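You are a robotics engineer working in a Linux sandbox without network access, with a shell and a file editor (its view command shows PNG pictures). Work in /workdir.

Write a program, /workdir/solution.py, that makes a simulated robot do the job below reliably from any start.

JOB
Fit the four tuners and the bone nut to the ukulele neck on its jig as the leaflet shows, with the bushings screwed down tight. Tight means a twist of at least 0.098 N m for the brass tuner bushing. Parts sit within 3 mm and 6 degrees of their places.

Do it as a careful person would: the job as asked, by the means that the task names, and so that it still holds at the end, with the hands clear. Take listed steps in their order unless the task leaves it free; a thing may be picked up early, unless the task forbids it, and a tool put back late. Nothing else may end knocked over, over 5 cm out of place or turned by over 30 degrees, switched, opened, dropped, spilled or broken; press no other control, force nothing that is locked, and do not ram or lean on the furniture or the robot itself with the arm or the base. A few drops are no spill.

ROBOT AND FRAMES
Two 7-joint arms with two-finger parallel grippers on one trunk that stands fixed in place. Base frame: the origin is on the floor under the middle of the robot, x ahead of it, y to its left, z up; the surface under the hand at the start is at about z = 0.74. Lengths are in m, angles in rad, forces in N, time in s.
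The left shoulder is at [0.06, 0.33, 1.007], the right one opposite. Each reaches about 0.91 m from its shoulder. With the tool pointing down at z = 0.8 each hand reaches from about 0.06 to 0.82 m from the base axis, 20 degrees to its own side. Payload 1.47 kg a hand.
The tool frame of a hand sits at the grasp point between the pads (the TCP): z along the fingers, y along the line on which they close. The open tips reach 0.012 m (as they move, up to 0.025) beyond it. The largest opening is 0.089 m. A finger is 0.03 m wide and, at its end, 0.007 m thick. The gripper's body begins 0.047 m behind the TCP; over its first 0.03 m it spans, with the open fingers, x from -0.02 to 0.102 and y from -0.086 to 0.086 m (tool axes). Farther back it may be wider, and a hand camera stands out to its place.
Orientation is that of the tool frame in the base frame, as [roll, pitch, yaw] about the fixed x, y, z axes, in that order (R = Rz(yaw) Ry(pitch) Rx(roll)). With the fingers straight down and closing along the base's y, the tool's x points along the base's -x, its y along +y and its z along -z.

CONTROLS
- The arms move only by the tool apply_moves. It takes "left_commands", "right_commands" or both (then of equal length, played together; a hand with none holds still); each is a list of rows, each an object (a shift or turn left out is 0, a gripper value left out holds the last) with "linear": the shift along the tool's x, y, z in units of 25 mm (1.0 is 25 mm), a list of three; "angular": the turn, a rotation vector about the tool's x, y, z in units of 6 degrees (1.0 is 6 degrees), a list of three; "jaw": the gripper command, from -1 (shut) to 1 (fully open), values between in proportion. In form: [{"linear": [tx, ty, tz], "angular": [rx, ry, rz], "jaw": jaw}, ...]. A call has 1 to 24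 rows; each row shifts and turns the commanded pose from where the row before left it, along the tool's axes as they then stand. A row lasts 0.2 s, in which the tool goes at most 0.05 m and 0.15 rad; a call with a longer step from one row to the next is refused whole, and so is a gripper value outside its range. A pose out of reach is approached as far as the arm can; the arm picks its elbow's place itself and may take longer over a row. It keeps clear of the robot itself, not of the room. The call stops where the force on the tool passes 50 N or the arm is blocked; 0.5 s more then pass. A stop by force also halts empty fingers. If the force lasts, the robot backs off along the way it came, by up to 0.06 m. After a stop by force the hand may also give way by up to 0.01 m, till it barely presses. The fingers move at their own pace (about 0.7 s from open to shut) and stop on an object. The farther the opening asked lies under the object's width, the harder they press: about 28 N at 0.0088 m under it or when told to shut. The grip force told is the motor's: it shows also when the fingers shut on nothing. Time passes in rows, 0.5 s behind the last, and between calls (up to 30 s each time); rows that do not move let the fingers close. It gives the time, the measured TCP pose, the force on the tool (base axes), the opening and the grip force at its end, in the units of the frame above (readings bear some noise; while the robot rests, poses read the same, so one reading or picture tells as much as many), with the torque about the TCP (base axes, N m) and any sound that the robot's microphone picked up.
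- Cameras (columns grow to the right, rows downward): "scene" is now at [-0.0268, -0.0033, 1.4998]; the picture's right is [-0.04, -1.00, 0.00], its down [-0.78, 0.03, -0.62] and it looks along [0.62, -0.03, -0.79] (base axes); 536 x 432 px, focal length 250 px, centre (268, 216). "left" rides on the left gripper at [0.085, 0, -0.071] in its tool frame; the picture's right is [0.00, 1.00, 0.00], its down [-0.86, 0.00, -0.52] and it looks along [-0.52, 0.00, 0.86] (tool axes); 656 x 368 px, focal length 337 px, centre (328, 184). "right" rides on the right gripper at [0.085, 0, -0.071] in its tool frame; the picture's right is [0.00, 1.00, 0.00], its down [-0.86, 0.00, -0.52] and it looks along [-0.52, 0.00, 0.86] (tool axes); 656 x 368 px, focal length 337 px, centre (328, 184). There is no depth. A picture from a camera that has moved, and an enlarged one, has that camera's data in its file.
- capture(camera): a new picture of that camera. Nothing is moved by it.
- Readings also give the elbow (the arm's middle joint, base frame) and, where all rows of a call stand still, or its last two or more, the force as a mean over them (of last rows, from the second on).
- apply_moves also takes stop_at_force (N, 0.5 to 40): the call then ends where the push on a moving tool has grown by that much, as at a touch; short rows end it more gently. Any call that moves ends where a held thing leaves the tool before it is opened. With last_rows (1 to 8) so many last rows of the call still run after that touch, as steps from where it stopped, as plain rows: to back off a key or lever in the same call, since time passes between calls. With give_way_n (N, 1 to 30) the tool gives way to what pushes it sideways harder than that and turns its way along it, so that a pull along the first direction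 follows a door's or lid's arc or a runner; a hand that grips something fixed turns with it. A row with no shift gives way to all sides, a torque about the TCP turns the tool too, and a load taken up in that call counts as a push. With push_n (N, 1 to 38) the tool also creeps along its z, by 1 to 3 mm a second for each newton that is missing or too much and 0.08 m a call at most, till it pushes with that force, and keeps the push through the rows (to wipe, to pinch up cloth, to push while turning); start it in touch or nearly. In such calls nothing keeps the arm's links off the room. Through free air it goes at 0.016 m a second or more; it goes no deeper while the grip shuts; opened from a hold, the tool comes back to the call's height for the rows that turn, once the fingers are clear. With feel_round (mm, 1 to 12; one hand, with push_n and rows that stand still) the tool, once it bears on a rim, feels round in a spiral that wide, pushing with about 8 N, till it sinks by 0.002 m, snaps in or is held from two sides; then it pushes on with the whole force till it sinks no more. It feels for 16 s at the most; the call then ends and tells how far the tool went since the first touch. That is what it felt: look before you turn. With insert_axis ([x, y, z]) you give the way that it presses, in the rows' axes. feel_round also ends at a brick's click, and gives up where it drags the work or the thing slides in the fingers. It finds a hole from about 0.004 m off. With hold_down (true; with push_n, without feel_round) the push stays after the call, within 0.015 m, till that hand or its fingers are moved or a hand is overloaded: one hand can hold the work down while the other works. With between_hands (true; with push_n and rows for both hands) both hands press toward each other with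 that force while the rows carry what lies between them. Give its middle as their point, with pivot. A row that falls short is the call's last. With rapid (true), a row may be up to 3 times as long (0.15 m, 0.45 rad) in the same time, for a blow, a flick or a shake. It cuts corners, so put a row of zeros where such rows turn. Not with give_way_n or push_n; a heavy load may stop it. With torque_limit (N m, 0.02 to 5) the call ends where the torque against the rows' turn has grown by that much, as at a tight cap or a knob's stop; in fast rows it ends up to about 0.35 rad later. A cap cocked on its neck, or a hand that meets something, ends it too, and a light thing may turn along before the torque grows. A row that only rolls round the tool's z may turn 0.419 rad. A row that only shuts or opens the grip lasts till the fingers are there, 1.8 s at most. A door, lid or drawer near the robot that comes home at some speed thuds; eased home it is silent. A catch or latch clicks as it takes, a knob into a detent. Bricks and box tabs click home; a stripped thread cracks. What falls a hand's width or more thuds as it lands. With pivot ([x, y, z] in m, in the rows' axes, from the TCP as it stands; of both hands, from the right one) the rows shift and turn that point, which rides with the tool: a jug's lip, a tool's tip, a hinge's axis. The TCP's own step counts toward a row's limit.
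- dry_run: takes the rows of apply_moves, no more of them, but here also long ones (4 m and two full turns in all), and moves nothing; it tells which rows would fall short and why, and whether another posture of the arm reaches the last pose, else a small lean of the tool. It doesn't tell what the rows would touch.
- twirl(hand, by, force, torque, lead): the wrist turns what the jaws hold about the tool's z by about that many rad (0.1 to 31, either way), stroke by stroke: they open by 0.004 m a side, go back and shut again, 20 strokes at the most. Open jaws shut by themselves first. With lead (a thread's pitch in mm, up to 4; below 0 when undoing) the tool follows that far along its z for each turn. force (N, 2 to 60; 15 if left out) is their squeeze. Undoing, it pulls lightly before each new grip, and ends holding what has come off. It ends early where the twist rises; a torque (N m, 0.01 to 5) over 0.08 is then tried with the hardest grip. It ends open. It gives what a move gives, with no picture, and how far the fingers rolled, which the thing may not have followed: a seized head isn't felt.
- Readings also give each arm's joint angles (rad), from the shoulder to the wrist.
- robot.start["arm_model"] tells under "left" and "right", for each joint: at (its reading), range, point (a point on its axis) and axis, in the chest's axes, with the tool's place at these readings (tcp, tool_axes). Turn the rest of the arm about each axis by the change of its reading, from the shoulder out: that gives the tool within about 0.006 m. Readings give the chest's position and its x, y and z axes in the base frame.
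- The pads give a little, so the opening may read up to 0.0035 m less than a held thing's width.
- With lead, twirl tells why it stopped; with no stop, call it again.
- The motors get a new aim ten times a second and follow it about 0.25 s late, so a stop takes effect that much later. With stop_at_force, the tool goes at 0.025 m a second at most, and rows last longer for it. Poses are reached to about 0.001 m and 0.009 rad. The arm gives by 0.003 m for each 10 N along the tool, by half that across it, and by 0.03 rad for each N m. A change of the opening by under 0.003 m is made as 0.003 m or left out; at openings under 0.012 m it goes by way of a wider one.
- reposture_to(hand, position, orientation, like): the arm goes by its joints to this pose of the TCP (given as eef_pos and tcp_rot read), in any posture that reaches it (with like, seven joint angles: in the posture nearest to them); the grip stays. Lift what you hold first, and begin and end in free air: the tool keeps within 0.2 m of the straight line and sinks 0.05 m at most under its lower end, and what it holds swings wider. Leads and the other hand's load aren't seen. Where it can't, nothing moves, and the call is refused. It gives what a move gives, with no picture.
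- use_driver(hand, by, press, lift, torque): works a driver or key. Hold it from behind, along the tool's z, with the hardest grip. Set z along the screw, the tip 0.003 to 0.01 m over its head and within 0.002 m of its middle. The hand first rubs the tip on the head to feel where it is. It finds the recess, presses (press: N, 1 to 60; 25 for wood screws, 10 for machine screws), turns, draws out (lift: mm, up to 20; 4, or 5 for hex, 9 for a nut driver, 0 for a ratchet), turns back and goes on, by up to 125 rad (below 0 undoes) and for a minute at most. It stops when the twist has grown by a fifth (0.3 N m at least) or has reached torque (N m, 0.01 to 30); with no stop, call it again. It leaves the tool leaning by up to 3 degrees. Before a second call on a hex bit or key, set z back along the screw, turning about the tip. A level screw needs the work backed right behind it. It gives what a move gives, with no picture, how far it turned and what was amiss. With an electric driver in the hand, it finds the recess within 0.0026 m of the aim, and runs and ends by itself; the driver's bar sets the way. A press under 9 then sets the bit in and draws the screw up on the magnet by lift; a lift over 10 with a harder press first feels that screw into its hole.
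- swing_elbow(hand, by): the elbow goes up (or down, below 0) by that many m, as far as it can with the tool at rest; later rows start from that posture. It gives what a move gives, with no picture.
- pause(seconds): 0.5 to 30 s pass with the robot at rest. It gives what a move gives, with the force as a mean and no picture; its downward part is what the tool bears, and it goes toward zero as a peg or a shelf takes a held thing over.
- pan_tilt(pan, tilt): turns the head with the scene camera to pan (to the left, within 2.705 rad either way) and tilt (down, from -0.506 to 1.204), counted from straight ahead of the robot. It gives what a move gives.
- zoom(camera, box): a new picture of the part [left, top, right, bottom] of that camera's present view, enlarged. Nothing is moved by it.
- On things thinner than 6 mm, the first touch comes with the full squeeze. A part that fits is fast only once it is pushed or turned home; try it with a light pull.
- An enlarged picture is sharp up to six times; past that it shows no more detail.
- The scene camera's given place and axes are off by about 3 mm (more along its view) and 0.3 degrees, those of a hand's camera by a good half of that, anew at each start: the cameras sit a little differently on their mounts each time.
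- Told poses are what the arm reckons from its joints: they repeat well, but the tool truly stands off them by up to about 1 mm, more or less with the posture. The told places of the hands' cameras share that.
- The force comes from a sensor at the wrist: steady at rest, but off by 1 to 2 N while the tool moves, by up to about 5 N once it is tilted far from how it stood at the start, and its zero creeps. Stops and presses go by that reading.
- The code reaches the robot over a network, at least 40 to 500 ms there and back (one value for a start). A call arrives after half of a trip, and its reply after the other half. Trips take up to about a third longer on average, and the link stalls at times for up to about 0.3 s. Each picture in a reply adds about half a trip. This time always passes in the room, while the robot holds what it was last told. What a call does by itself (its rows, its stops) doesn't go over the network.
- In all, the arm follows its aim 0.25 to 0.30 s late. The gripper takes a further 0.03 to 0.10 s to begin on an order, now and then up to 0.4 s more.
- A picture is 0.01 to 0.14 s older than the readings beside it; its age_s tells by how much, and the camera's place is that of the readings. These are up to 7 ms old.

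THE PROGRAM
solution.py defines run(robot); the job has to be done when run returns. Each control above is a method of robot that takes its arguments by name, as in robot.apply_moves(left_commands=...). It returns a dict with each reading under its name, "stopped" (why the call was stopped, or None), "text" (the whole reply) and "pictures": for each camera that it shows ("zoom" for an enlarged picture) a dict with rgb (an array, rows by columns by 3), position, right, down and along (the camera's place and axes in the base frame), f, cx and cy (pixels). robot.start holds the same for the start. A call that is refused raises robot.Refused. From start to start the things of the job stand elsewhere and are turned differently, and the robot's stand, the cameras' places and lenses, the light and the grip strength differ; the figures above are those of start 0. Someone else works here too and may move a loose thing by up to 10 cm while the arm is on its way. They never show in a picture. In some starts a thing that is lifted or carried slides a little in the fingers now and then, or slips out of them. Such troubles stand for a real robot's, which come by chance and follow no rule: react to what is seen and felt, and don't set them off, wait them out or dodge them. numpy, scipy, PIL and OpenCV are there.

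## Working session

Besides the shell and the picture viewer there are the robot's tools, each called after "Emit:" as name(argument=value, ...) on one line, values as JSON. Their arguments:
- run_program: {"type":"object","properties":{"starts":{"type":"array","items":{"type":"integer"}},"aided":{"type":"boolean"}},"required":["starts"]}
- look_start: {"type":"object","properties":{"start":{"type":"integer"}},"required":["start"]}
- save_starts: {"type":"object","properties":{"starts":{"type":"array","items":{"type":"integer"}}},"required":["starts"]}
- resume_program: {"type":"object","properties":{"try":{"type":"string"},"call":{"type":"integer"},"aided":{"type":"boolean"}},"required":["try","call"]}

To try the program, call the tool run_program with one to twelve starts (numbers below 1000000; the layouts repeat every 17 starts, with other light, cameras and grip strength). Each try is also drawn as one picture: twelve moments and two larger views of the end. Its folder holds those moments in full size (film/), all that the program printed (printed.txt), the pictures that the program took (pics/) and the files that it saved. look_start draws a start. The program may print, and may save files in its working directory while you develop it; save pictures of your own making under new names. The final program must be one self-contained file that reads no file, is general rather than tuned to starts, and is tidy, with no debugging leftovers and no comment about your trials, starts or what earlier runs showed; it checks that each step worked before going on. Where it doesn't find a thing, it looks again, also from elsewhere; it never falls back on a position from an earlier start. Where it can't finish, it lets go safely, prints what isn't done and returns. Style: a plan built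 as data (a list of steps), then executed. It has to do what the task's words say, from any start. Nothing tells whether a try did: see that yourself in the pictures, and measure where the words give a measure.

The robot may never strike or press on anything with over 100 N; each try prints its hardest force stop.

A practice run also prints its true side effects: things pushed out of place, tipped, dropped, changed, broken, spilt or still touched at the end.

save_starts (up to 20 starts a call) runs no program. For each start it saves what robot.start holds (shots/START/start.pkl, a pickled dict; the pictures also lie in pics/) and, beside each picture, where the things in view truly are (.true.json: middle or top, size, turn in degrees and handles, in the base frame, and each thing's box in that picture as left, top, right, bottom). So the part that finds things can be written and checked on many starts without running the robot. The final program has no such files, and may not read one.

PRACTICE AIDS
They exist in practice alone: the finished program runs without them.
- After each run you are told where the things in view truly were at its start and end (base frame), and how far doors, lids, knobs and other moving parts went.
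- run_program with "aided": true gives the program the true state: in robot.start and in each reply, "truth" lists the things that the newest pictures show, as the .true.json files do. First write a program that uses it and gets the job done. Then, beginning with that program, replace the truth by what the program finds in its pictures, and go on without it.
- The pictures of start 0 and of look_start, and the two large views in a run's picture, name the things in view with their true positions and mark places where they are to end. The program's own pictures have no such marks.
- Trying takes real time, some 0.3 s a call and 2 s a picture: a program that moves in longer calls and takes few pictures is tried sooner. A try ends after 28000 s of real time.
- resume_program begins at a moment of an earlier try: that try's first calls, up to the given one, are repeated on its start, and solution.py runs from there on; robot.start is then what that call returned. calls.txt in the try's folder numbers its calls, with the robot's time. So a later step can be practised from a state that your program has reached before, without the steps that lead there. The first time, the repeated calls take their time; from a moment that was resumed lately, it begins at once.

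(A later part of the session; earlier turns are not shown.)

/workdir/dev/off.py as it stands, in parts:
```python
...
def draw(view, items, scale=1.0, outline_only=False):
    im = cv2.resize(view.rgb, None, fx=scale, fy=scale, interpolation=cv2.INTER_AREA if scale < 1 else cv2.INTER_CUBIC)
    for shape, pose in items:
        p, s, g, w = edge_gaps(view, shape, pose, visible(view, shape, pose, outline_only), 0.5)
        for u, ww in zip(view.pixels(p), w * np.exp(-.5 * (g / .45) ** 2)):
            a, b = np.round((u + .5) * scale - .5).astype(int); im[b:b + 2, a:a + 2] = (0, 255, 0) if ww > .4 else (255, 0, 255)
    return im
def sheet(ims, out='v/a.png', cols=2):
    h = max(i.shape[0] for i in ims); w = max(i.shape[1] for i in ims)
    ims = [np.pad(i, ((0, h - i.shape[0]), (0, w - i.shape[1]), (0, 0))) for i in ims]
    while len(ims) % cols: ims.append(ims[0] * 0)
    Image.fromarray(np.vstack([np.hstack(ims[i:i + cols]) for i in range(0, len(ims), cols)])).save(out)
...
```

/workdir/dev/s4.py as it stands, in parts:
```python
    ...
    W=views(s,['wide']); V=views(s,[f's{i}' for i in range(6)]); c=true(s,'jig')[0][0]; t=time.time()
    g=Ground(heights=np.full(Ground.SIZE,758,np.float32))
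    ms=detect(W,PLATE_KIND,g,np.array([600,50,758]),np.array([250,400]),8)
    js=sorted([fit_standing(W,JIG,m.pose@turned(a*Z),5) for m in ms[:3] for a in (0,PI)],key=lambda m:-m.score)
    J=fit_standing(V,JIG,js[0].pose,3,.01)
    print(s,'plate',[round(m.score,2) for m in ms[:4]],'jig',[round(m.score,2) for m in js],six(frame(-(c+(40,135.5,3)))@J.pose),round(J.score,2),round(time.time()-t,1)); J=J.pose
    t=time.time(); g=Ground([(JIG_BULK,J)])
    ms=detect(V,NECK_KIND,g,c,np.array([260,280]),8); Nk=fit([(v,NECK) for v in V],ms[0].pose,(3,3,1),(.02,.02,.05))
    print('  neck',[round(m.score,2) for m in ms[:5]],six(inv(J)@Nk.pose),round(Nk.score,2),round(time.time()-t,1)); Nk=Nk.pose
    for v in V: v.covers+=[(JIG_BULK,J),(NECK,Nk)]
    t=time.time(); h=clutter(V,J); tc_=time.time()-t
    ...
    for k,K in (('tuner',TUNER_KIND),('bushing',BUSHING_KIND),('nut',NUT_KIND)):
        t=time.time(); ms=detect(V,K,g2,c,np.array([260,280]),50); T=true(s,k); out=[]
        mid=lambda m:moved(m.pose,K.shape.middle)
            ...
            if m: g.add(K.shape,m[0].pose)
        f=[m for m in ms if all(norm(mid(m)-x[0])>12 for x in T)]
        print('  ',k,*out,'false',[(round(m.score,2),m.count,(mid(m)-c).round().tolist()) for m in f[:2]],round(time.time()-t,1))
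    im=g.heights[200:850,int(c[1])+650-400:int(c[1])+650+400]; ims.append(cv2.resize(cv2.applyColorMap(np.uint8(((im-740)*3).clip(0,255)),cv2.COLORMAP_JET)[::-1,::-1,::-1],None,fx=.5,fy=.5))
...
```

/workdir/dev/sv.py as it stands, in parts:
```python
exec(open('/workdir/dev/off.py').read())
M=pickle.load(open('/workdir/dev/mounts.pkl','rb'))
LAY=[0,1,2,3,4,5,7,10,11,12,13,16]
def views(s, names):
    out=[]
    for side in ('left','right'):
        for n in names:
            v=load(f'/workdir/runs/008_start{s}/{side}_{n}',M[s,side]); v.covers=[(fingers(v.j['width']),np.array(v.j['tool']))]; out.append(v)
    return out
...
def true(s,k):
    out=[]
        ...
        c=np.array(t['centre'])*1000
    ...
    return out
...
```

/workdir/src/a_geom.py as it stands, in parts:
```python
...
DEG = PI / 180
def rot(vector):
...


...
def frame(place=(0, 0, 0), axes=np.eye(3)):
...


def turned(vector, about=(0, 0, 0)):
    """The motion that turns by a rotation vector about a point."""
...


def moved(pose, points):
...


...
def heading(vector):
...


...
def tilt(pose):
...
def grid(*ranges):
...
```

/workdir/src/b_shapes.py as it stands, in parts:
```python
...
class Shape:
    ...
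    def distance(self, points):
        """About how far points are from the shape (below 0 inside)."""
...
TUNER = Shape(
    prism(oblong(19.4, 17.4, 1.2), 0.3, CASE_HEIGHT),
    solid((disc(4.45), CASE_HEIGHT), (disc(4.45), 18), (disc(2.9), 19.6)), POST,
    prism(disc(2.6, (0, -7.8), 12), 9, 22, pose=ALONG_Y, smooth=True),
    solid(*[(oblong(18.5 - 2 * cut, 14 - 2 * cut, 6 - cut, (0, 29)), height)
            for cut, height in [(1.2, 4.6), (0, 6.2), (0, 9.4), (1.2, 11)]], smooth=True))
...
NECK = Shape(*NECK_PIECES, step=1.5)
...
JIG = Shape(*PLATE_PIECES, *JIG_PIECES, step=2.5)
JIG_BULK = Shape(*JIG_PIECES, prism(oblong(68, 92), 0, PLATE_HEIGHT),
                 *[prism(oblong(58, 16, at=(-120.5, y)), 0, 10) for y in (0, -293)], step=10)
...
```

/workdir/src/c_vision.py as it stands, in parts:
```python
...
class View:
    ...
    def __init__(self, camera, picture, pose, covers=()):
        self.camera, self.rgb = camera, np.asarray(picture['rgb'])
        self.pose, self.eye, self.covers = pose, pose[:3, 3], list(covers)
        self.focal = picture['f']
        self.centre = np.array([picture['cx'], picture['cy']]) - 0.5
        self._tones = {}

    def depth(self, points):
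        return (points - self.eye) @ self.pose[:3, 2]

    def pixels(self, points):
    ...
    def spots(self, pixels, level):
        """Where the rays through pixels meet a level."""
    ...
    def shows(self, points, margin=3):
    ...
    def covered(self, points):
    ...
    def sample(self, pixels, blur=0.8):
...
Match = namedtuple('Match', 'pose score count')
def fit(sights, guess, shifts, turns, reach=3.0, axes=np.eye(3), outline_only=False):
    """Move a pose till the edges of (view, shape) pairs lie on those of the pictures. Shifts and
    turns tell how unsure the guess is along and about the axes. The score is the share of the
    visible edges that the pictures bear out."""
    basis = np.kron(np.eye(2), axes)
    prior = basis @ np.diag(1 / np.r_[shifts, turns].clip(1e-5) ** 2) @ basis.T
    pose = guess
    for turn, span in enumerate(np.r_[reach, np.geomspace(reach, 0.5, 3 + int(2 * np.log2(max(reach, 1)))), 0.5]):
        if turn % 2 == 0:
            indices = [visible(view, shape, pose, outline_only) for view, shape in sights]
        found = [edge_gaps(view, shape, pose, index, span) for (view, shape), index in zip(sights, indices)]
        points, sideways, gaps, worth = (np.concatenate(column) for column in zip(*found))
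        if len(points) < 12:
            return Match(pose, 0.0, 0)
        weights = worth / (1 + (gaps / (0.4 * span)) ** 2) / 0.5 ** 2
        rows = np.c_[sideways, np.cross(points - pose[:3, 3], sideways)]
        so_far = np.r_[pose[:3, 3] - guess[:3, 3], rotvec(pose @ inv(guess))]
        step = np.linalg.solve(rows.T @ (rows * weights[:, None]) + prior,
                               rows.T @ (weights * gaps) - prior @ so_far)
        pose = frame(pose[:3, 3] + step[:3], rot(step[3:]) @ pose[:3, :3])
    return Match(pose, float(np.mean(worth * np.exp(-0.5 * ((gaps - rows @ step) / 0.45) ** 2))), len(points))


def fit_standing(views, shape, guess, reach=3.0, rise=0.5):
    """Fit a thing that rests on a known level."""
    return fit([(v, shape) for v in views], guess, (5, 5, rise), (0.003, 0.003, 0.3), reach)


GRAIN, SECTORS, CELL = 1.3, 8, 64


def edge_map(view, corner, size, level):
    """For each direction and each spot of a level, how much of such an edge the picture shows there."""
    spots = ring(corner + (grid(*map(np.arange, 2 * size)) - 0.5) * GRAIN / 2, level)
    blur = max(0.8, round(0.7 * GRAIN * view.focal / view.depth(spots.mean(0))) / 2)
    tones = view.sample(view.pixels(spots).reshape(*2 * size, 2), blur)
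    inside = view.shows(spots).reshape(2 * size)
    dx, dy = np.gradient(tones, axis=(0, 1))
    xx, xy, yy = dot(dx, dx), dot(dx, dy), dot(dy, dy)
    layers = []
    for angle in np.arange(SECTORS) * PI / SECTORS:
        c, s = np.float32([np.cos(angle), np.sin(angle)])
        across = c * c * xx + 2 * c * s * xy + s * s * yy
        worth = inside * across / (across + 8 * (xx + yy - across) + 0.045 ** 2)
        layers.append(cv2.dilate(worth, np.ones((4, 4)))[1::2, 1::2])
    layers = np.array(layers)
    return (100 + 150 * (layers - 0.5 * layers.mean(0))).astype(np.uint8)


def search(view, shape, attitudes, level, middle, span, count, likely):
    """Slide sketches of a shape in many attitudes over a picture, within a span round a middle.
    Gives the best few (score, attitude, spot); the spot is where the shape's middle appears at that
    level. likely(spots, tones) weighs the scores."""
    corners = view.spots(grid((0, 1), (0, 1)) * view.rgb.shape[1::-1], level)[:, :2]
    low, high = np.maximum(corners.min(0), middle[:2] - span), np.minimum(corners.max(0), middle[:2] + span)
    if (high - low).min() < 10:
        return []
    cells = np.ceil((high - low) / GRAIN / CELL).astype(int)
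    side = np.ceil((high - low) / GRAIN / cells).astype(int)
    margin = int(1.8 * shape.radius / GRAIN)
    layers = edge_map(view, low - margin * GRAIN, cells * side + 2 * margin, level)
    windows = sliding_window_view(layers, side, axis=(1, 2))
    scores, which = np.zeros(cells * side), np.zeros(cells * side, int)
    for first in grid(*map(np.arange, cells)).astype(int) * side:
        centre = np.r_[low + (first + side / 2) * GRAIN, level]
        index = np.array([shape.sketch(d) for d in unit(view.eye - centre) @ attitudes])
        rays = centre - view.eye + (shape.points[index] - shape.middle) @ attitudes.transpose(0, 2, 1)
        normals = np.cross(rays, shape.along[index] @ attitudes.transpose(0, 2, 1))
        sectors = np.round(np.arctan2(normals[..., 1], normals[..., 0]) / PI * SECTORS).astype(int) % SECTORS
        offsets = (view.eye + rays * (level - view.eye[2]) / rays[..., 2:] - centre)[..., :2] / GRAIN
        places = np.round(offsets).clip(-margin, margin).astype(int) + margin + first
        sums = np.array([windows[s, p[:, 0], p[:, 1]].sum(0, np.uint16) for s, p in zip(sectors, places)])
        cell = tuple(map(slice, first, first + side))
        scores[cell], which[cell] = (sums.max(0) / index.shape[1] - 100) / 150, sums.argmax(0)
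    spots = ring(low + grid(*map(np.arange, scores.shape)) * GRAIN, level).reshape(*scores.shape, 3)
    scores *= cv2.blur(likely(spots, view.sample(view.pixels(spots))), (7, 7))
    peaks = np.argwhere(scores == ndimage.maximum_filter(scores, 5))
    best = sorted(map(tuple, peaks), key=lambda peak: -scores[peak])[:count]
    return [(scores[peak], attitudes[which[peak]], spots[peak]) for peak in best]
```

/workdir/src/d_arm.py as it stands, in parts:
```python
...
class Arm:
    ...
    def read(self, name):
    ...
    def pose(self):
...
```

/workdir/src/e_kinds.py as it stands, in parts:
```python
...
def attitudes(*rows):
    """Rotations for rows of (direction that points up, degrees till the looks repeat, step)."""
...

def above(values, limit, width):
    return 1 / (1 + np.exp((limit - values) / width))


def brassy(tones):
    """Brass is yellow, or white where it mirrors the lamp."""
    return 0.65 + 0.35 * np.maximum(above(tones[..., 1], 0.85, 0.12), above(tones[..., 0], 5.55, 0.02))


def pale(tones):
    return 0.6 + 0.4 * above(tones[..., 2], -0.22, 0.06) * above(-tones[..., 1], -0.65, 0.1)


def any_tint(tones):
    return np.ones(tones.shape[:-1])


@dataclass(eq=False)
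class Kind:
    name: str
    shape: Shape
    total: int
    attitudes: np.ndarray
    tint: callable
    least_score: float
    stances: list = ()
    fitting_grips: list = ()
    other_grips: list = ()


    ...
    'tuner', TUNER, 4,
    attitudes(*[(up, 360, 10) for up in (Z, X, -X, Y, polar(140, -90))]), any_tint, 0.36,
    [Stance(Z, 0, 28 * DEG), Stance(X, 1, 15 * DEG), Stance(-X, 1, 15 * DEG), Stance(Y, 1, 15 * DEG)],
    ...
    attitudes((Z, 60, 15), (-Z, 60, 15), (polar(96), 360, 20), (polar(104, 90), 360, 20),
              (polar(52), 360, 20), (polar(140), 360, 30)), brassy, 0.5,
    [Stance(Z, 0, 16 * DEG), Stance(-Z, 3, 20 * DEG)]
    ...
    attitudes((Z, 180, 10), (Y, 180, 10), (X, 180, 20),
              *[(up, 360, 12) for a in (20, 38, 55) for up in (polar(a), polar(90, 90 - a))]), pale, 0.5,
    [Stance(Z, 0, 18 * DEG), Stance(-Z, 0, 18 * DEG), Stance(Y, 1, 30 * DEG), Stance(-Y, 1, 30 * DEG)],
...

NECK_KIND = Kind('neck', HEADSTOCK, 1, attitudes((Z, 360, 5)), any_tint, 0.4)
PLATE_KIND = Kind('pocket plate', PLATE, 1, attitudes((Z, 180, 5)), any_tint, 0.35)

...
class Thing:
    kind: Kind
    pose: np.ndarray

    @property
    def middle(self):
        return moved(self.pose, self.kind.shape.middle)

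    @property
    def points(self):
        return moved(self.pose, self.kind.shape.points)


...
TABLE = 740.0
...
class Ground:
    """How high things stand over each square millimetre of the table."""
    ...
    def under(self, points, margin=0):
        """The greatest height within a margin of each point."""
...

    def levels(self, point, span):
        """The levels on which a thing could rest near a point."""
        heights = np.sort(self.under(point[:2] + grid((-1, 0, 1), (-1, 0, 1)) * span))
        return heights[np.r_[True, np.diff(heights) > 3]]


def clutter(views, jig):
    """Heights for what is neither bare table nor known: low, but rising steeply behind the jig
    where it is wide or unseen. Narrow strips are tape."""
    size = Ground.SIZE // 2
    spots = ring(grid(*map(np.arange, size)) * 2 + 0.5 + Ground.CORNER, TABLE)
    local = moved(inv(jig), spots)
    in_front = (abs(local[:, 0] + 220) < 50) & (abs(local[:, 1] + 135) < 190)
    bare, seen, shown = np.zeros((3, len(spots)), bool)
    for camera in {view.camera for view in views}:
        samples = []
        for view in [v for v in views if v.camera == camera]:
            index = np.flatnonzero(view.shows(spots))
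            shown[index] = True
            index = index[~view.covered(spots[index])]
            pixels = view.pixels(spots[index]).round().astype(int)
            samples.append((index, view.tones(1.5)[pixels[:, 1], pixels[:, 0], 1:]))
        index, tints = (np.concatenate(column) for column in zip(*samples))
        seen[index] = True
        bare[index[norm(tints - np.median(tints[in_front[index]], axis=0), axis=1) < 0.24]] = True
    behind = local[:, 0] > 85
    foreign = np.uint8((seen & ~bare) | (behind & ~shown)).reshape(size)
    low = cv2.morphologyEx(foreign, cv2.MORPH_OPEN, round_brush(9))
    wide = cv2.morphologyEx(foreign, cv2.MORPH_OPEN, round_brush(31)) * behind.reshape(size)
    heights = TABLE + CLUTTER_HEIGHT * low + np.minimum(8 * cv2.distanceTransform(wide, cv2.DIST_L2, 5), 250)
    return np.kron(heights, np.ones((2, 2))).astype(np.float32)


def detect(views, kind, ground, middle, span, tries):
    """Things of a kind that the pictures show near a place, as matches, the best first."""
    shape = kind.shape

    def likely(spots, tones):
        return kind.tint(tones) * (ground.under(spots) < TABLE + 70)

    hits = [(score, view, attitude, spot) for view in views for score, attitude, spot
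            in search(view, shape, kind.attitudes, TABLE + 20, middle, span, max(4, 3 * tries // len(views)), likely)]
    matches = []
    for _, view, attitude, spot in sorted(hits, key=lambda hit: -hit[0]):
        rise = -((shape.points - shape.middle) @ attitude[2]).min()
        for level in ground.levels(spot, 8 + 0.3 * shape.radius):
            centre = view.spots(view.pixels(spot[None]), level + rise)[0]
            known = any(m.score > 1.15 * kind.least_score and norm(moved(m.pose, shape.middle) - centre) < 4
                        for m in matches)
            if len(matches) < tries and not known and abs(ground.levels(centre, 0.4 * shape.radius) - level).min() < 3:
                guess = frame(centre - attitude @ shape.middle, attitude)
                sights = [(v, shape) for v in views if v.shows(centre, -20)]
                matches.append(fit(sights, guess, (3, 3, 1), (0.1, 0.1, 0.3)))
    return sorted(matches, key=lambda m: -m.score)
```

View /workdir/v/a.png

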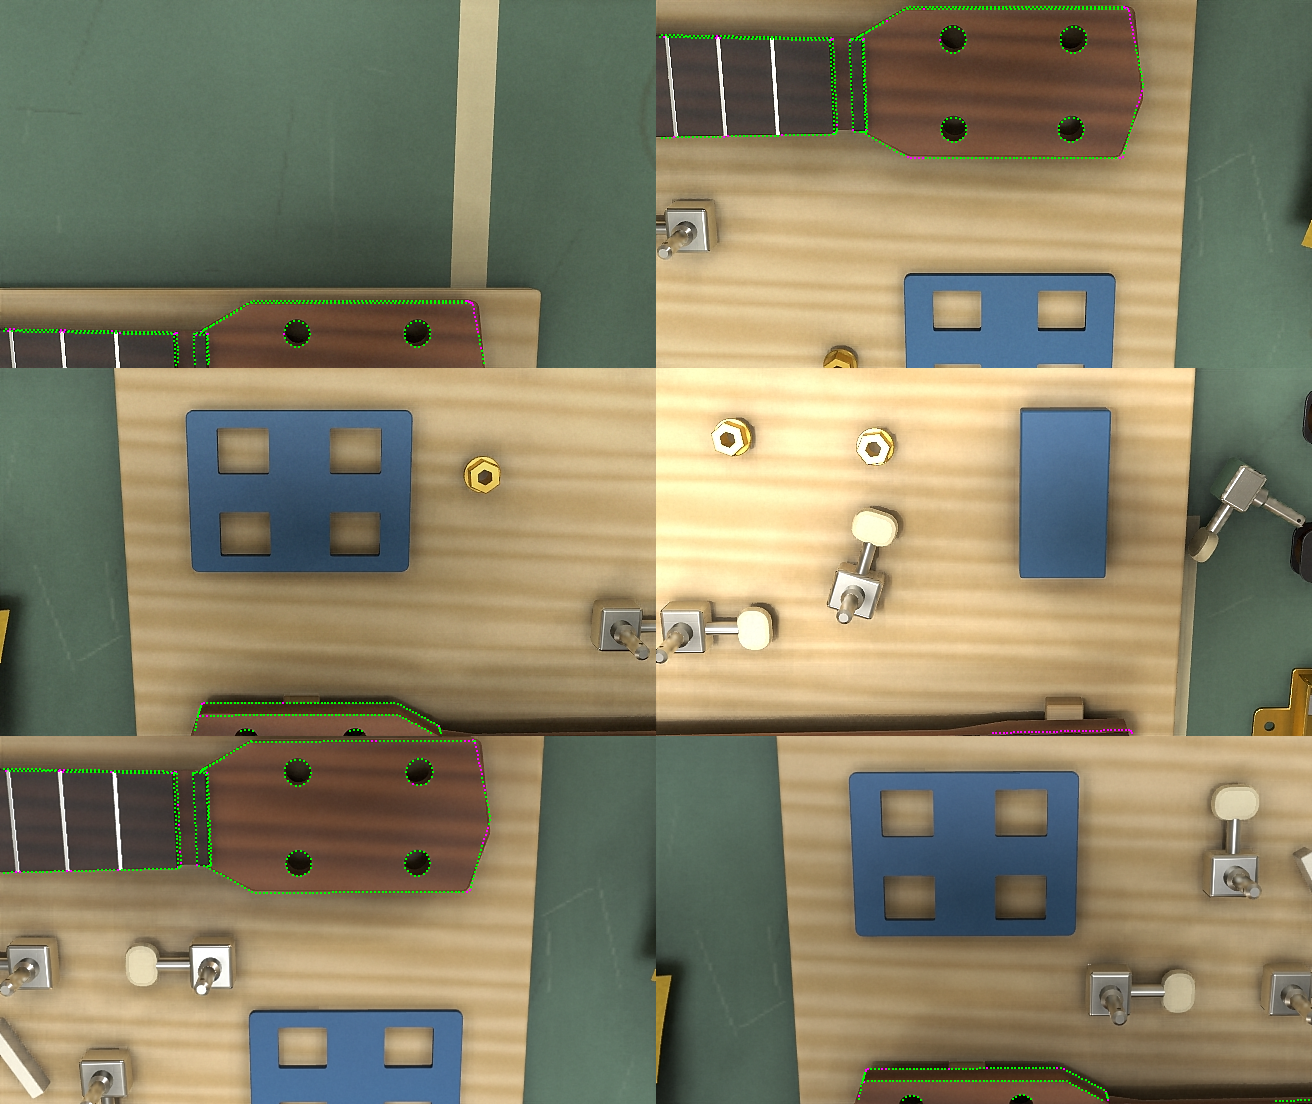

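```bash
cd /workdir && python3 - <<'E'
s=open('src/c_vision.py').read()
s=s.replace("""        self.pose, self.eye, self.covers = pose, pose[:3, 3], list(covers)
""","""        self.pose, self.covers = pose, list(covers)
""")
s=s.replace("""    def depth(self, points):""","""    @property
    def eye(self):
        return self.pose[:3, 3]

    def depth(self, points):""")
s=s.replace("""        weights = worth / (1 + (gaps / (0.4 * span)) ** 2) / 0.5 ** 2
""","""        weights = worth / (1 + (gaps / (0.4 * span)) ** 2) / 0.5 ** 2 * min(1, 300 / len(points))
""")
s=s.replace("""    return Match(pose, float(np.mean(worth * np.exp(-0.5 * ((gaps - rows @ step) / 0.45) ** 2))), len(points))
""","""    slack = max(0.45, *(1.4 * view.depth(pose[:3, 3]) / view.focal for view, _ in sights))
    return Match(pose, float(np.mean(worth * np.exp(-0.5 * ((gaps - rows @ step) / slack) ** 2))), len(points))
""")
a=s.index("def fit_standing"); b=s.index("GRAIN, SECTORS")
s=s[:a]+'''def fit_level(views, shape, guess, reach=3.0):
    """Fit a thing whose height and tilt are known."""
    return fit([(v, shape) for v in views], guess, (5, 5, 0), (0, 0, 0.3), reach)


'''+s[b:]
s=s.replace("scores *= cv2.blur(likely(spots, view.sample(view.pixels(spots))), (7, 7))","scores *= cv2.blur(likely(spots, view.sample(view.pixels(spots))), (5, 5))")
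open('src/c_vision.py','w').write(s)
s=open('src/e_kinds.py').read()
a=s.index("def above("); b=s.index("def any_tint")
s=s[:a]+'''def above(values, limit, width):
    return 0.5 + 0.5 * np.tanh((values - limit) / width)


def brassy(tones):
    """Brass is yellow, or white where it mirrors the lamp."""
    return 0.55 + 0.45 * np.maximum(above(tones[..., 1], 0.8, 0.2), above(tones[..., 0], 5.55, 0.04))


def pale(tones):
    bright, yellow, red = np.moveaxis(tones, -1, 0)
    return 0.4 + 0.6 * above(bright, 4.45, 0.2) * above(-yellow, -0.65, 0.2) * above(red, -0.24, 0.1)


def reddish(tones):
    return 0.5 + 0.5 * above(tones[..., 2], 0.35, 0.15)


def blue(tones):
    return 0.4 + 0.6 * above(-tones[..., 1], 0.2, 0.15)


'''+s[b:]
s=s.replace("attitudes((Z, 360, 5)), any_tint","attitudes((Z, 360, 5)), reddish").replace("attitudes((Z, 180, 5)), any_tint","attitudes((Z, 180, 5)), blue")
a=s.index("    def levels(self"); b=s.index("def clutter")
s=s[:a]+'''    def levels(self, point, span):
        """The levels on which a thing could rest near a point."""
        steps = np.linspace(-span, span, 7)
        levels, counts = np.unique(self.under(point[:2] + grid(steps, steps)).round(1), return_counts=True)
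        return levels[counts > 3]


'''+s[b:]
a=s.index("def detect(")
s=s[:a]+'''def tinted(views, kind, match):
    """A match, marked down where the colour inside its edges is wrong."""
    shape = kind.shape
    points = moved(match.pose, 0.7 * shape.points[::5] + 0.3 * shape.middle)
    tones = [v.sample(v.pixels(points[shown])[None])[0]
             for v in views if (shown := v.shows(points) & ~v.covered(points)).any()]
    enough = min(1, match.count / (0.2 * len(shape.points)))
    return match._replace(score=match.score * enough * kind.tint(np.vstack(tones)).mean() if tones else 0.0)


def detect(views, kind, ground, middle, span, tries):
    """Things of a kind that the pictures show near a place, as matches, the best first."""
    shape = kind.shape

    def likely(spots, tones):
        return kind.tint(tones) * (ground.under(spots) < TABLE + 70)

    hits = [(score, view, attitude, spot) for view in views for score, attitude, spot
            in search(view, shape, kind.attitudes, TABLE + 20, middle, span, 2 + 2 * tries // len(views), likely)]
    matches = []
    for _, view, attitude, spot in sorted(hits, key=lambda hit: -hit[0]):
        rise = -((shape.points - shape.middle) @ attitude[2]).min()
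        for level in ground.levels(spot, 12 + 0.3 * shape.radius):
            centre = view.spots(view.pixels(spot[None]), level + rise)[0]
            known = any(m.score > 1.25 * kind.least_score and norm(moved(m.pose, shape.middle) - centre) < 4
                        for m in matches)
            if len(matches) < tries and not known and level in ground.levels(centre, 0.5 * shape.radius):
                near = [v for v in views if v.shows(centre, -20)]
                match = fit([(v, shape) for v in near], frame(centre - attitude @ shape.middle, attitude),
                            (3, 3, 1), (0.1, 0.1, 0.3))
                matches.append(tinted(near, kind, match))
    return sorted(matches, key=lambda m: -m.score)


def register(views, jig):
    """Fit the jig, then move each camera a little so that all pictures agree on where it is."""
    match = fit_level(views, JIG, jig)
    for eye in {tuple(view.eye) for view in views}:
        group = [view for view in views if tuple(view.eye) == eye]
        seen = fit([(view, JIG) for view in group], match.pose, (1, 1, 0.5), (0.002,) * 3, reach=2)
        for view in group:
            view.pose = match.pose @ inv(seen.pose) @ view.pose if seen.score > 0.45 else view.pose
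    return match
'''
open('src/e_kinds.py','w').write(s)
s=open('dev/s4.py').read()
s=s.replace("fit_standing(W,JIG,m.pose@turned(a*Z),5)","fit_level(W,JIG,frame((*m.pose[:2,3],758),rot((heading(m.pose[:3,0])+a)*Z)),5)").replace("J=fit_standing(V,JIG,js[0].pose,3,.01)","J=register(V,js[0].pose)")
s=s.replace("np.array([260,280]),50)","np.array([260,280]),60)")
s=s.replace("for x in T)]\n        print","for x in T) and all(TUNER.distance(moved(inv(q.pose),mid(m)[None]))[0]>6 for q in ms if q.score>m.score and k=='tuner')]\n        print")
s=s.replace("[round(m.score,2) for m in ms[:4]]","[round(float(m.score),2) for m in ms[:3]]").replace("for m in ms[:5]]","for m in ms[:3]]").replace("round(m.score,2)","round(float(m.score),2)")
open('dev/s4.py','w').write(s)
E
(python3 dev/s4.py v/a.png 0 1 2 3 4 5 > /tmp/a.txt 2>&1 & python3 dev/s4.py v/b.png 7 10 11 12 13 16 > /tmp/b.txt 2>&1; wait); cat /tmp/a.txt /tmp/b.txt | sed 's/\.0\b//g'
```

```text
0 plate [0.47, 0.31, 0.29] jig [0.73, 0.45, 0.29, 0.27, 0.2, 0.19] [-0.06, -0.44, -0, -0, 0, -0.14] 0.41 4.7
  neck [0.58, 0.35, 0.33] [-119.65, -0.28, 10.02, -0.25, -0.13, -0] 0.6 6.5
   tuner 0.53/0v0 0.42/0v0 0.53/0v0 0.55/88v90 false [(0.41, 581, [-122, 51, 5]), (0.39, 710, [-17, -61, 24])] 7.5
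   bushing 0.63/2v0 0.65/1v0 0.48/2v0 0.69/0v0 false [(0.58, 476, [-71, -271, -9]), (0.51, 633, [-59, -270, -9])] 6.6
   nut MISS[ 701. -213.  745.] false [(0.74, 340, [-76, -120, 40]), (0.69, 335, [-83, -95, 34])] 7.1
1 plate [0.53, 0.29, 0.25] jig [0.71, 0.47, 0.25, 0.23, 0.19, 0.17] [-0.44, -0.28, -0, 0, 0, -0.09] 0.55 4.1
  neck [0.67, 0.42, 0.39] [-119.74, -0.15, 10.17, -0.34, 0.08, 0.01] 0.67 6
   tuner 0.57/0v0 0.55/0v0 0.61/0v0 0.57/0v0 false [(0.45, 720, [-148, -70, 6]), (0.43, 688, [-139, -86, 5])] 11.1
   bushing 0.70/175v180 0.62/2v0 0.76/2v0 0.70/0v0 false [(0.62, 540, [-67, -271, -9]), (0.62, 462, [-96, -270, -8])] 6.7
   nut MISS[ 566. -110.  745.] false [(0.7, 380, [-74, -149, 44]), (0.68, 442, [-84, -95, 36])] 7
2 plate [0.45, 0.26, 0.25] jig [0.75, 0.44, 0.29, 0.2, 0.17, 0.15] [-0.59, -0.63, -0, 0, 0, 0.17] 0.49 4.8
  neck [0.68, 0.41, 0.41] [-119.77, -0.06, 10.15, -0.3, 0.08, -0.01] 0.66 6.3
   tuner 0.51/0v0 0.62/0v0 0.55/0v0 0.48/1v0 false [(0.47, 1033, [-146, -15, 6]), (0.41, 1013, [-163, -24, 6])] 9.8
   bushing 0.68/2v0 0.69/2v0 0.63/1v0 0.74/2v0 false [(0.64, 292, [-95, -272, -9]), (0.57, 494, [-69, -272, -9])] 4.2
   nut 0.74/1v0 false [(0.73, 380, [-74, -150, 44]), (0.71, 452, [-84, -119, 37])] 5.9
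3 plate [0.52, 0.32, 0.32] jig [0.75, 0.46, 0.46, 0.29, 0.21, 0.19] [-0.15, -0.63, -0, 0, 0, -0.09] 0.5 4.5
  neck [0.64, 0.38, 0.38] [-119.68, -0.22, 10.1, -0.22, -0.06, -0] 0.66 4
   tuner 0.52/0v0 0.56/0v0 0.56/0v0 0.60/0v0 false [(0.52, 536, [115, -56, 6]), (0.44, 567, [118, -75, 6])] 10.9
   bushing 0.40/157v0 0.66/3v0 0.74/3v0 0.67/1v0 false [(0.49, 553, [-60, -271, -8]), (0.48, 547, [-60, -271, -8])] 5.7
   nut 0.58/1v0 false [(0.72, 343, [-83, -95, 34]), (0.68, 402, [-79, -84, 47])] 5.5
4 plate [0.53, 0.33, 0.26] jig [0.76, 0.47, 0.31, 0.22, 0.21, 0.14] [0.19, 0.02, -0, 0, 0, -0.02] 0.52 3.7
  neck [0.7, 0.41, 0.41] [-119.9, -0.24, 10.18, -0.34, 0.08, 0.02] 0.65 4.7
   tuner 0.56/0v0 0.51/1v0 0.56/0v0 0.53/0v0 false [(0.42, 714, [-17, 89, 23]), (0.42, 957, [20, 27, 23])] 7.8
   bushing 0.72/1v0 0.63/2v0 0.34/58v104 0.29/12v96 false [(0.52, 518, [-58, -270, -8]), (0.49, 273, [-96, -270, -9])] 5.2
   nut 0.69/1v0 false [(0.65, 312, [-83, -95, 34]), (0.64, 334, [-74, -149, 44])] 6.4
5 plate [0.39, 0.35, 0.24] jig [0.61, 0.6, 0.23, 0.23, 0.18, 0.16] [0, -0.12, -0, 0, -0, -0.27] 0.48 4.9
  neck [0.68, 0.4, 0.39] [-119.86, -0.23, 10.22, -0.16, -0.32, 0.08] 0.67 5
   tuner 0.50/0v0 0.55/0v0 0.51/0v0 0.48/0v0 false [(0.51, 334, [-90, -164, 13]), (0.44, 726, [-179, -51, 6])] 10.9
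   bushing 0.59/6v0 0.64/1v0 0.64/3v0 0.31/5v96 false [(0.65, 352, [-68, -271, -9]), (0.53, 487, [-61, -270, -8])] 6.4
   nut MISS[ 707. -205.  758.] false [(0.71, 266, [-74, -119, 42]), (0.68, 415, [-84, -95, 35])] 7.1
7 plate [0.43, 0.43, 0.26] jig [0.67, 0.67, 0.41, 0.28, 0.28, 0.2] [0.18, -0.11, -0, -0, -0, -0.07] 0.51 6.3
  neck [0.64, 0.38, 0.37] [-119.61, -0.21, 10.11, -0.29, 0.12, -0.06] 0.64 6.4
   tuner 0.50/1v0 0.59/1v0 0.54/0v0 MISS[ 557. -345.  762.] false [(0.44, 709, [-17, -61, 24]), (0.44, 710, [-17, -61, 24])] 6.6
   bushing 0.69/2v0 0.73/2v0 0.72/1v0 0.70/2v0 false [(0.49, 505, [-60, -270, -8]), (0.47, 262, [-97, -270, -8])] 7.3
   nut 0.79/33v33 false [(0.66, 402, [-79, -83, 47]), (0.63, 307, [-75, -120, 40])] 7.1
10 plate [0.45, 0.43, 0.29] jig [0.65, 0.63, 0.26, 0.26, 0.2, 0.16] [-0.24, -0.03, -0, 0, -0, -0.03] 0.47 5.1
  neck [0.62, 0.4, 0.37] [-119.62, -0.04, 10.08, -0.34, -0.08, -0.05] 0.65 8.4
   tuner 0.54/0v0 0.63/0v0 0.55/1v0 0.60/0v0 false [(0.49, 719, [-123, -25, 5]), (0.49, 716, [-13, -60, 24])] 8.5
   bushing 0.52/3v0 0.69/1v0 0.61/2v0 0.65/3v0 false [(0.63, 506, [-69, -271, -9]), (0.56, 631, [-58, -270, -9])] 6.4
   nut 0.77/38v38 false [(0.64, 338, [-83, -95, 35]), (0.59, 352, [-75, -96, 41])] 7
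11 plate [0.43, 0.43, 0.3] jig [0.73, 0.73, 0.45, 0.26, 0.25, 0.15] [-0.2, -0.35, -0, 0, 0, 0.15] 0.56 4.3
  neck [0.54, 0.33, 0.32] [-119.79, -0.14, 9.94, -0.31, 0.31, -0.02] 0.58 8.9
   tuner 0.51/1v0 0.53/0v0 0.43/1v0 0.51/0v0 false [(0.43, 882, [-128, -17, 5]), (0.42, 886, [-128, -17, 5])] 10.2
   bushing 0.52/2v0 0.66/2v0 0.62/0v0 0.70/3v0 false [(0.53, 387, [-71, -272, -9]), (0.51, 631, [-56, -271, -9])] 6.9
   nut MISS[734. -18. 763.] false [(0.65, 497, [-83, -108, 36]), (0.64, 402, [-78, -84, 46])] 5.7
12 plate [0.47, 0.32, 0.3] jig [0.7, 0.46, 0.28, 0.24, 0.17, 0.16] [-0.48, -0.05, -0, 0, -0, -0.12] 0.56 4.8
  neck [0.66, 0.39, 0.36] [-119.81, -0.32, 10.09, -0.24, 0.23, -0.01] 0.62 7
   tuner 0.46/0v0 0.49/1v0 0.51/0v0 0.46/89v90 false [(0.39, 866, [-171, 38, 6]), (0.34, 1035, [23, 60, 23])] 6.5
   bushing 0.60/0v0 0.54/3v0 0.65/1v0 0.61/176v180 false [(0.47, 279, [-96, -270, -9]), (0.45, 621, [-58, -270, -8])] 5.9
   nut 0.68/2v0 false [(0.76, 297, [-84, -94, 34]), (0.7, 266, [-75, -120, 42])] 4.9
13 plate [0.55, 0.3, 0.29] jig [0.72, 0.46, 0.32, 0.32, 0.2, 0.19] [-0.7, 0.47, -0, -0, 0, 0.05] 0.51 3.6
  neck [0.72, 0.45, 0.43] [-119.69, -0.13, 10.3, -0.16, -0.03, 0.02] 0.7 7
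   tuner 0.59/0v0 0.53/0v0 0.57/0v0 0.56/88v90 false [(0.43, 714, [-170, -57, 5]), (0.43, 701, [-14, -67, 24])] 8.5
   bushing 0.72/2v0 0.66/0v0 0.69/2v0 0.64/1v0 false [(0.71, 537, [-58, -271, -9]), (0.52, 264, [-86, -270, -9])] 5.8
   nut 0.77/90v90 false [(0.71, 420, [-83, -95, 36]), (0.67, 498, [-85, -118, 36])] 6.5
16 plate [0.53, 0.32, 0.25] jig [0.72, 0.47, 0.46, 0.28, 0.19, 0.17] [-0.24, 0.42, -0, 0, 0, -0.1] 0.53 6.2
  neck [0.65, 0.39, 0.37] [-119.78, -0.3, 10.32, -0.26, 0.13, 0.02] 0.64 5.2
   tuner 0.47/0v0 0.49/0v0 0.55/0v0 0.51/1v0 false [(0.4, 721, [-173, -46, 6]), (0.39, 722, [-173, -46, 6])] 8.2
   bushing 0.63/178v180 0.57/1v0 0.60/1v0 0.70/1v0 false [(0.6, 476, [-73, -270, -9]), (0.56, 524, [-70, -270, -9])] 5.6
   nut 0.64/9v0 false [(0.75, 335, [-76, -95, 40]), (0.68, 388, [-84, -94, 35])] 5.3
```

View /workdir/v/b.png

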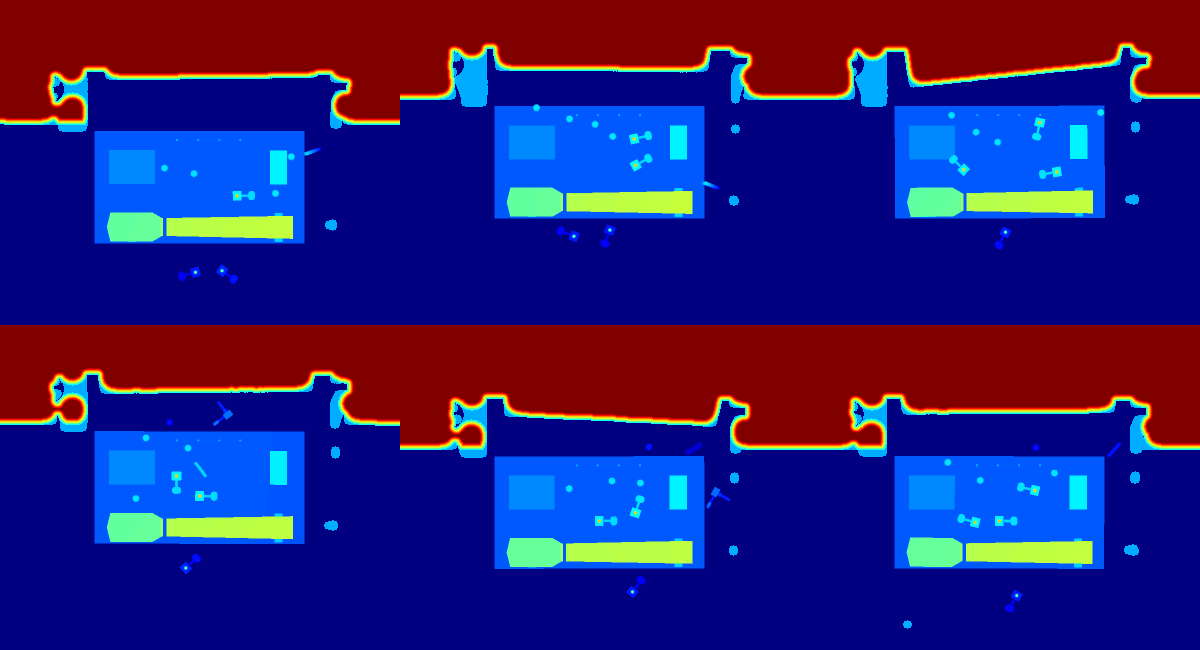

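```bash
cd /workdir && python3 - <<'E'
s=open('src/c_vision.py').read()
s=s.replace("GRAIN, SECTORS, CELL = 1.3, 8, 64","SECTORS, CELL = 8, 90")
s=s.replace("def edge_map(view, corner, size, level):","def edge_map(view, corner, size, level, grain):")
s=s.replace("""    cells = np.ceil((high - low) / GRAIN / CELL).astype(int)""","""    grain = min(1.3, shape.radius / 12)
    cells = np.ceil((high - low) / CELL).astype(int)""")
s=s.replace("cells * side + 2 * margin, level)","cells * side + 2 * margin, level, grain)").replace("GRAIN","grain")
open('src/c_vision.py','w').write(s)
s=open('src/e_kinds.py').read()
s=s.replace("return 0.4 + 0.6 * above(bright, 4.45, 0.2)","return 0.3 + 0.7 * above(bright, 4.58, 0.12)")
s=s.replace("points = moved(match.pose, 0.7 * shape.points[::5] + 0.3 * shape.middle)","points = moved(match.pose, shape.middle + kind.core * (shape.points[::5] - shape.middle))")
s=s.replace("    least_score: float\n","    core: float\n    least_score: float\n")
s=s.replace("any_tint, 0.36,","any_tint, 1, 0.4,").replace("brassy, 0.5,","brassy, 0.75, 0.5,").replace("pale, 0.5,","pale, 0.35, 0.5,").replace("reddish, 0.4)","reddish, 0.6, 0.45)").replace("blue, 0.35)","blue, 0.9, 0.35)")
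s=s.replace("""    behind = local[:, 0] > 85
    foreign = np.uint8((seen & ~bare) | (behind & ~shown)).reshape(size)""","""    foreign = np.uint8((seen & ~bare) | ~shown).reshape(size)""")
s=s.replace("* behind.reshape(size)","* (local[:, 0] > 85).reshape(size)")
open('src/e_kinds.py','w').write(s)
s=open('dev/s4.py').read()
a=s.index("    g=Ground(heights=np.full"); b=s.index("    for v in V: v.covers+=")
s2=s[:a]+"    J=register(V,frame(c+(40,135.5,3))).pose; Nk=J@frame((-119.8,0,10)); print(s)\n"+s[b:]
s2=s2.replace("[(round(float(m.score),2),m.count,(mid(m)-c).round().tolist()) for m in f[:2]]","[(round(float(m.score),2),(mid(m)-c).round().tolist()) for m in f[:1]]")
open('dev/s6.py','w').write(s2)
E
(python3 dev/s6.py v/a.png 0 1 2 3 4 5 > /tmp/a.txt 2>&1 & python3 dev/s6.py v/b.png 7 10 11 12 13 16 > /tmp/b.txt 2>&1; wait); cat /tmp/a.txt /tmp/b.txt | sed 's/\.0\b//g' | paste - - - - | sed 's/  */ /g'
```

```text
0	 tuner 0.53/0v0 0.42/0v0 0.54/1v0 0.54/88v90 false [(0.41, [-82, -163, 40])] 10.2	 bushing 0.64/2v0 0.65/1v0 0.48/2v0 0.69/0v0 false [(0.61, [-97, -271, -9])] 9.7	 nut MISS[ 701. -213. 745.] false [(0.65, [-83, -95, 33])] 6.5
1	 tuner 0.57/0v0 0.55/0v0 0.60/0v0 0.54/1v0 false [(0.45, [-148, -70, 6])] 9.9	 bushing 0.70/178v180 0.63/2v0 0.76/2v0 0.70/0v0 false [(0.62, [-96, -270, -8])] 9.5	 nut MISS[ 566. -110. 745.] false [(0.56, [-77, -96, 44])] 5.9
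2	 tuner 0.51/0v0 0.62/0v0 0.56/0v0 0.48/1v0 false [(0.47, [-146, -15, 6])] 9.5	 bushing 0.68/2v0 0.70/2v0 0.62/1v0 0.74/2v0 false [(0.55, [-57, -271, -9])] 9.9	 nut MISS[698. 73. 745.] false [(0.7, [-83, -96, 35])] 5.7
3	 tuner 0.52/0v0 0.56/0v0 0.56/0v0 0.59/0v0 false [(0.52, [115, -56, 6])] 9.3	 bushing 0.64/1v0 0.66/3v0 0.75/3v0 0.67/1v0 false [(0.52, [-95, -271, -8])] 11.4	 nut 0.58/1v0 false [(0.67, [-83, -95, 33])] 6.3
4	 tuner 0.56/0v0 0.51/1v0 0.55/0v0 0.53/0v0 false [(0.42, [-17, 89, 23])] 9.1	 bushing 0.72/1v0 0.64/2v0 0.53/102v104 0.50/99v96 false [(0.65, [-63, -271, -9])] 10.8	 nut 0.68/1v0 false [(0.55, [-76, -95, 43])] 6.6
5	 tuner 0.50/0v0 0.56/0v0 0.51/0v0 0.48/1v0 false [(0.44, [-179, -51, 6])] 8.5	 bushing 0.62/2v0 0.64/1v0 0.65/3v0 0.31/4v96 false [(0.7, [-91, -271, -9])] 8.5	 nut 0.74/54v55 false [(0.68, [-84, -94, 33])] 6.9
7	 tuner 0.50/1v0 0.58/1v0 0.56/0v0 MISS[ 557. -345. 762.] false [(0.44, [-17, -61, 24])] 9.7	 bushing 0.69/2v0 0.74/2v0 0.72/1v0 0.71/2v0 false [(0.52, [-68, -271, -9])] 10.8	 nut 0.79/33v33 false [(0.5, [-76, -96, 39])] 6.8
10	 tuner 0.54/0v0 0.63/0v0 0.55/1v0 0.60/0v0 false [(0.49, [-13, -60, 24])] 9.5	 bushing 0.53/3v0 0.69/1v0 0.60/2v0 0.66/3v0 false [(0.56, [-59, -270, -9])] 11.5	 nut 0.77/38v38 false [(0.53, [-77, -95, 44])] 6.9
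11	 tuner 0.51/1v0 0.53/0v0 0.43/1v0 0.51/0v0 false [(0.43, [-128, -17, 5])] 8.5	 bushing 0.52/3v0 0.66/2v0 0.63/0v0 0.70/3v0 false [(0.55, [-55, -271, -9])] 11.8	 nut 0.62/7v0 false [(0.6, [-82, -95, 34])] 8.6
12	 tuner 0.46/0v0 0.48/1v0 0.51/0v0 0.46/89v90 false [(0.43, [-82, -163, 39])] 7.2	 bushing 0.60/0v0 0.54/3v0 0.66/1v0 0.64/178v180 false [(0.44, [-59, -271, -9])] 10.2	 nut 0.68/2v0 false [(0.72, [-84, -94, 33])] 8.1
13	 tuner 0.59/0v0 0.53/0v0 0.57/0v0 0.56/88v90 false [(0.45, [-90, -143, 10])] 9	 bushing 0.73/2v0 0.65/0v0 0.70/2v0 0.65/1v0 false [(0.72, [-94, -270, -9])] 10.1	 nut MISS[ 702. -177. 743.] false [(0.7, [-83, -106, 32])] 5.9
16	 tuner 0.47/0v0 0.50/1v0 0.55/0v0 0.51/1v0 false [(0.42, [-90, -142, 11])] 8.9	 bushing 0.64/178v180 0.56/2v0 0.60/0v0 0.71/1v0 false [(0.62, [-96, -271, -9])] 9.6	 nut 0.66/9v0 false [(0.74, [-77, -94, 38])] 5.6
```

```bash
cd /workdir && cat > dev/s7.py <<'E'
exec(open('/workdir/dev/sv.py').read())
ims=[]
for s,k,K in [(2,'nut',NUT_KIND),(13,'bushing',BUSHING_KIND),(5,'bushing',BUSHING_KIND),(7,'tuner',TUNER_KIND)]:
    V=views(s,[f's{i}' for i in range(6)]); c=true(s,'jig')[0][0]; J=register(V,frame(c+(40,135.5,3))).pose; Nk=J@frame((-119.8,0,10))
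    for v in V: v.covers+=[(JIG_BULK,J),(NECK,Nk)]
    g=Ground([(JIG_BULK,J),(NECK,Nk)])
    p={2:c+(-83,-96,35),13:c+(-94,-270,-9),5:np.array([638,-205,747]),7:np.array([557,-345,762])}[s]
    ms=detect(V,K,g,p,np.array([20,20]),30); m=ms[0]; print([(round(m.score,2),round(tilt(m.pose)/DEG)) for m in ms[:8]])
    n=0
    for v in V:
        if v.shows(p,10) and n<2:
            n+=1; v2=cv2.resize(cv2.getRectSubPix(draw(v,[(K.shape,m.pose)]),(150,150),tuple(v.pixels(p))),None,fx=2,fy=2); ims.append(v2)
            print(v.sample(v.pixels(moved(m.pose,K.shape.middle))[None,None]))
sheet(ims,'v/a.png',4)
E
python3 dev/s7.py
```

```text
[(np.float32(0.74), 94), (np.float32(0.7), 93), (np.float32(0.66), 93), (np.float32(0.58), 92), (np.float32(0.58), 96), (np.float32(0.54), 88), (np.float32(0.5), 96), (np.float32(0.49), 85)]
[[[5.377618   0.13168164 0.03353605]]]
[[[4.6452026  0.29233086 0.24163368]]]
[(np.float32(0.73), 111), (np.float32(0.66), 111), (np.float32(0.45), 103), (np.float32(0.35), 63), (np.float32(0.22), 2), (np.float32(0.22), 98), (np.float32(0.19), 12), (np.float32(0.18), 106)]
[[[4.555766   1.9778674  0.59226483]]]
[(np.float32(0.74), 103), (np.float32(0.72), 103), (np.float32(0.6), 103), (np.float32(0.42), 103), (np.float32(0.41), 104), (np.float32(0.41), 104), (np.float32(0.4), 103), (np.float32(0.38), 103)]
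[[[5.2195735  0.60720944 0.3061745 ]]]
[[[5.062016   0.63847643 0.31161946]]]
[(np.float64(0.5), 90), (np.float64(0.17), 91), (np.float64(0.16), 85), (np.float64(0.16), 140), (np.float64(0.16), 1), (np.float64(0.14), 5), (np.float64(0.14), 2), (np.float64(0.13), 4)]
[[[ 4.254633    0.19857913 -0.26245475]]]
[[[ 4.378416   0.2544801 -0.2571493]]]
```

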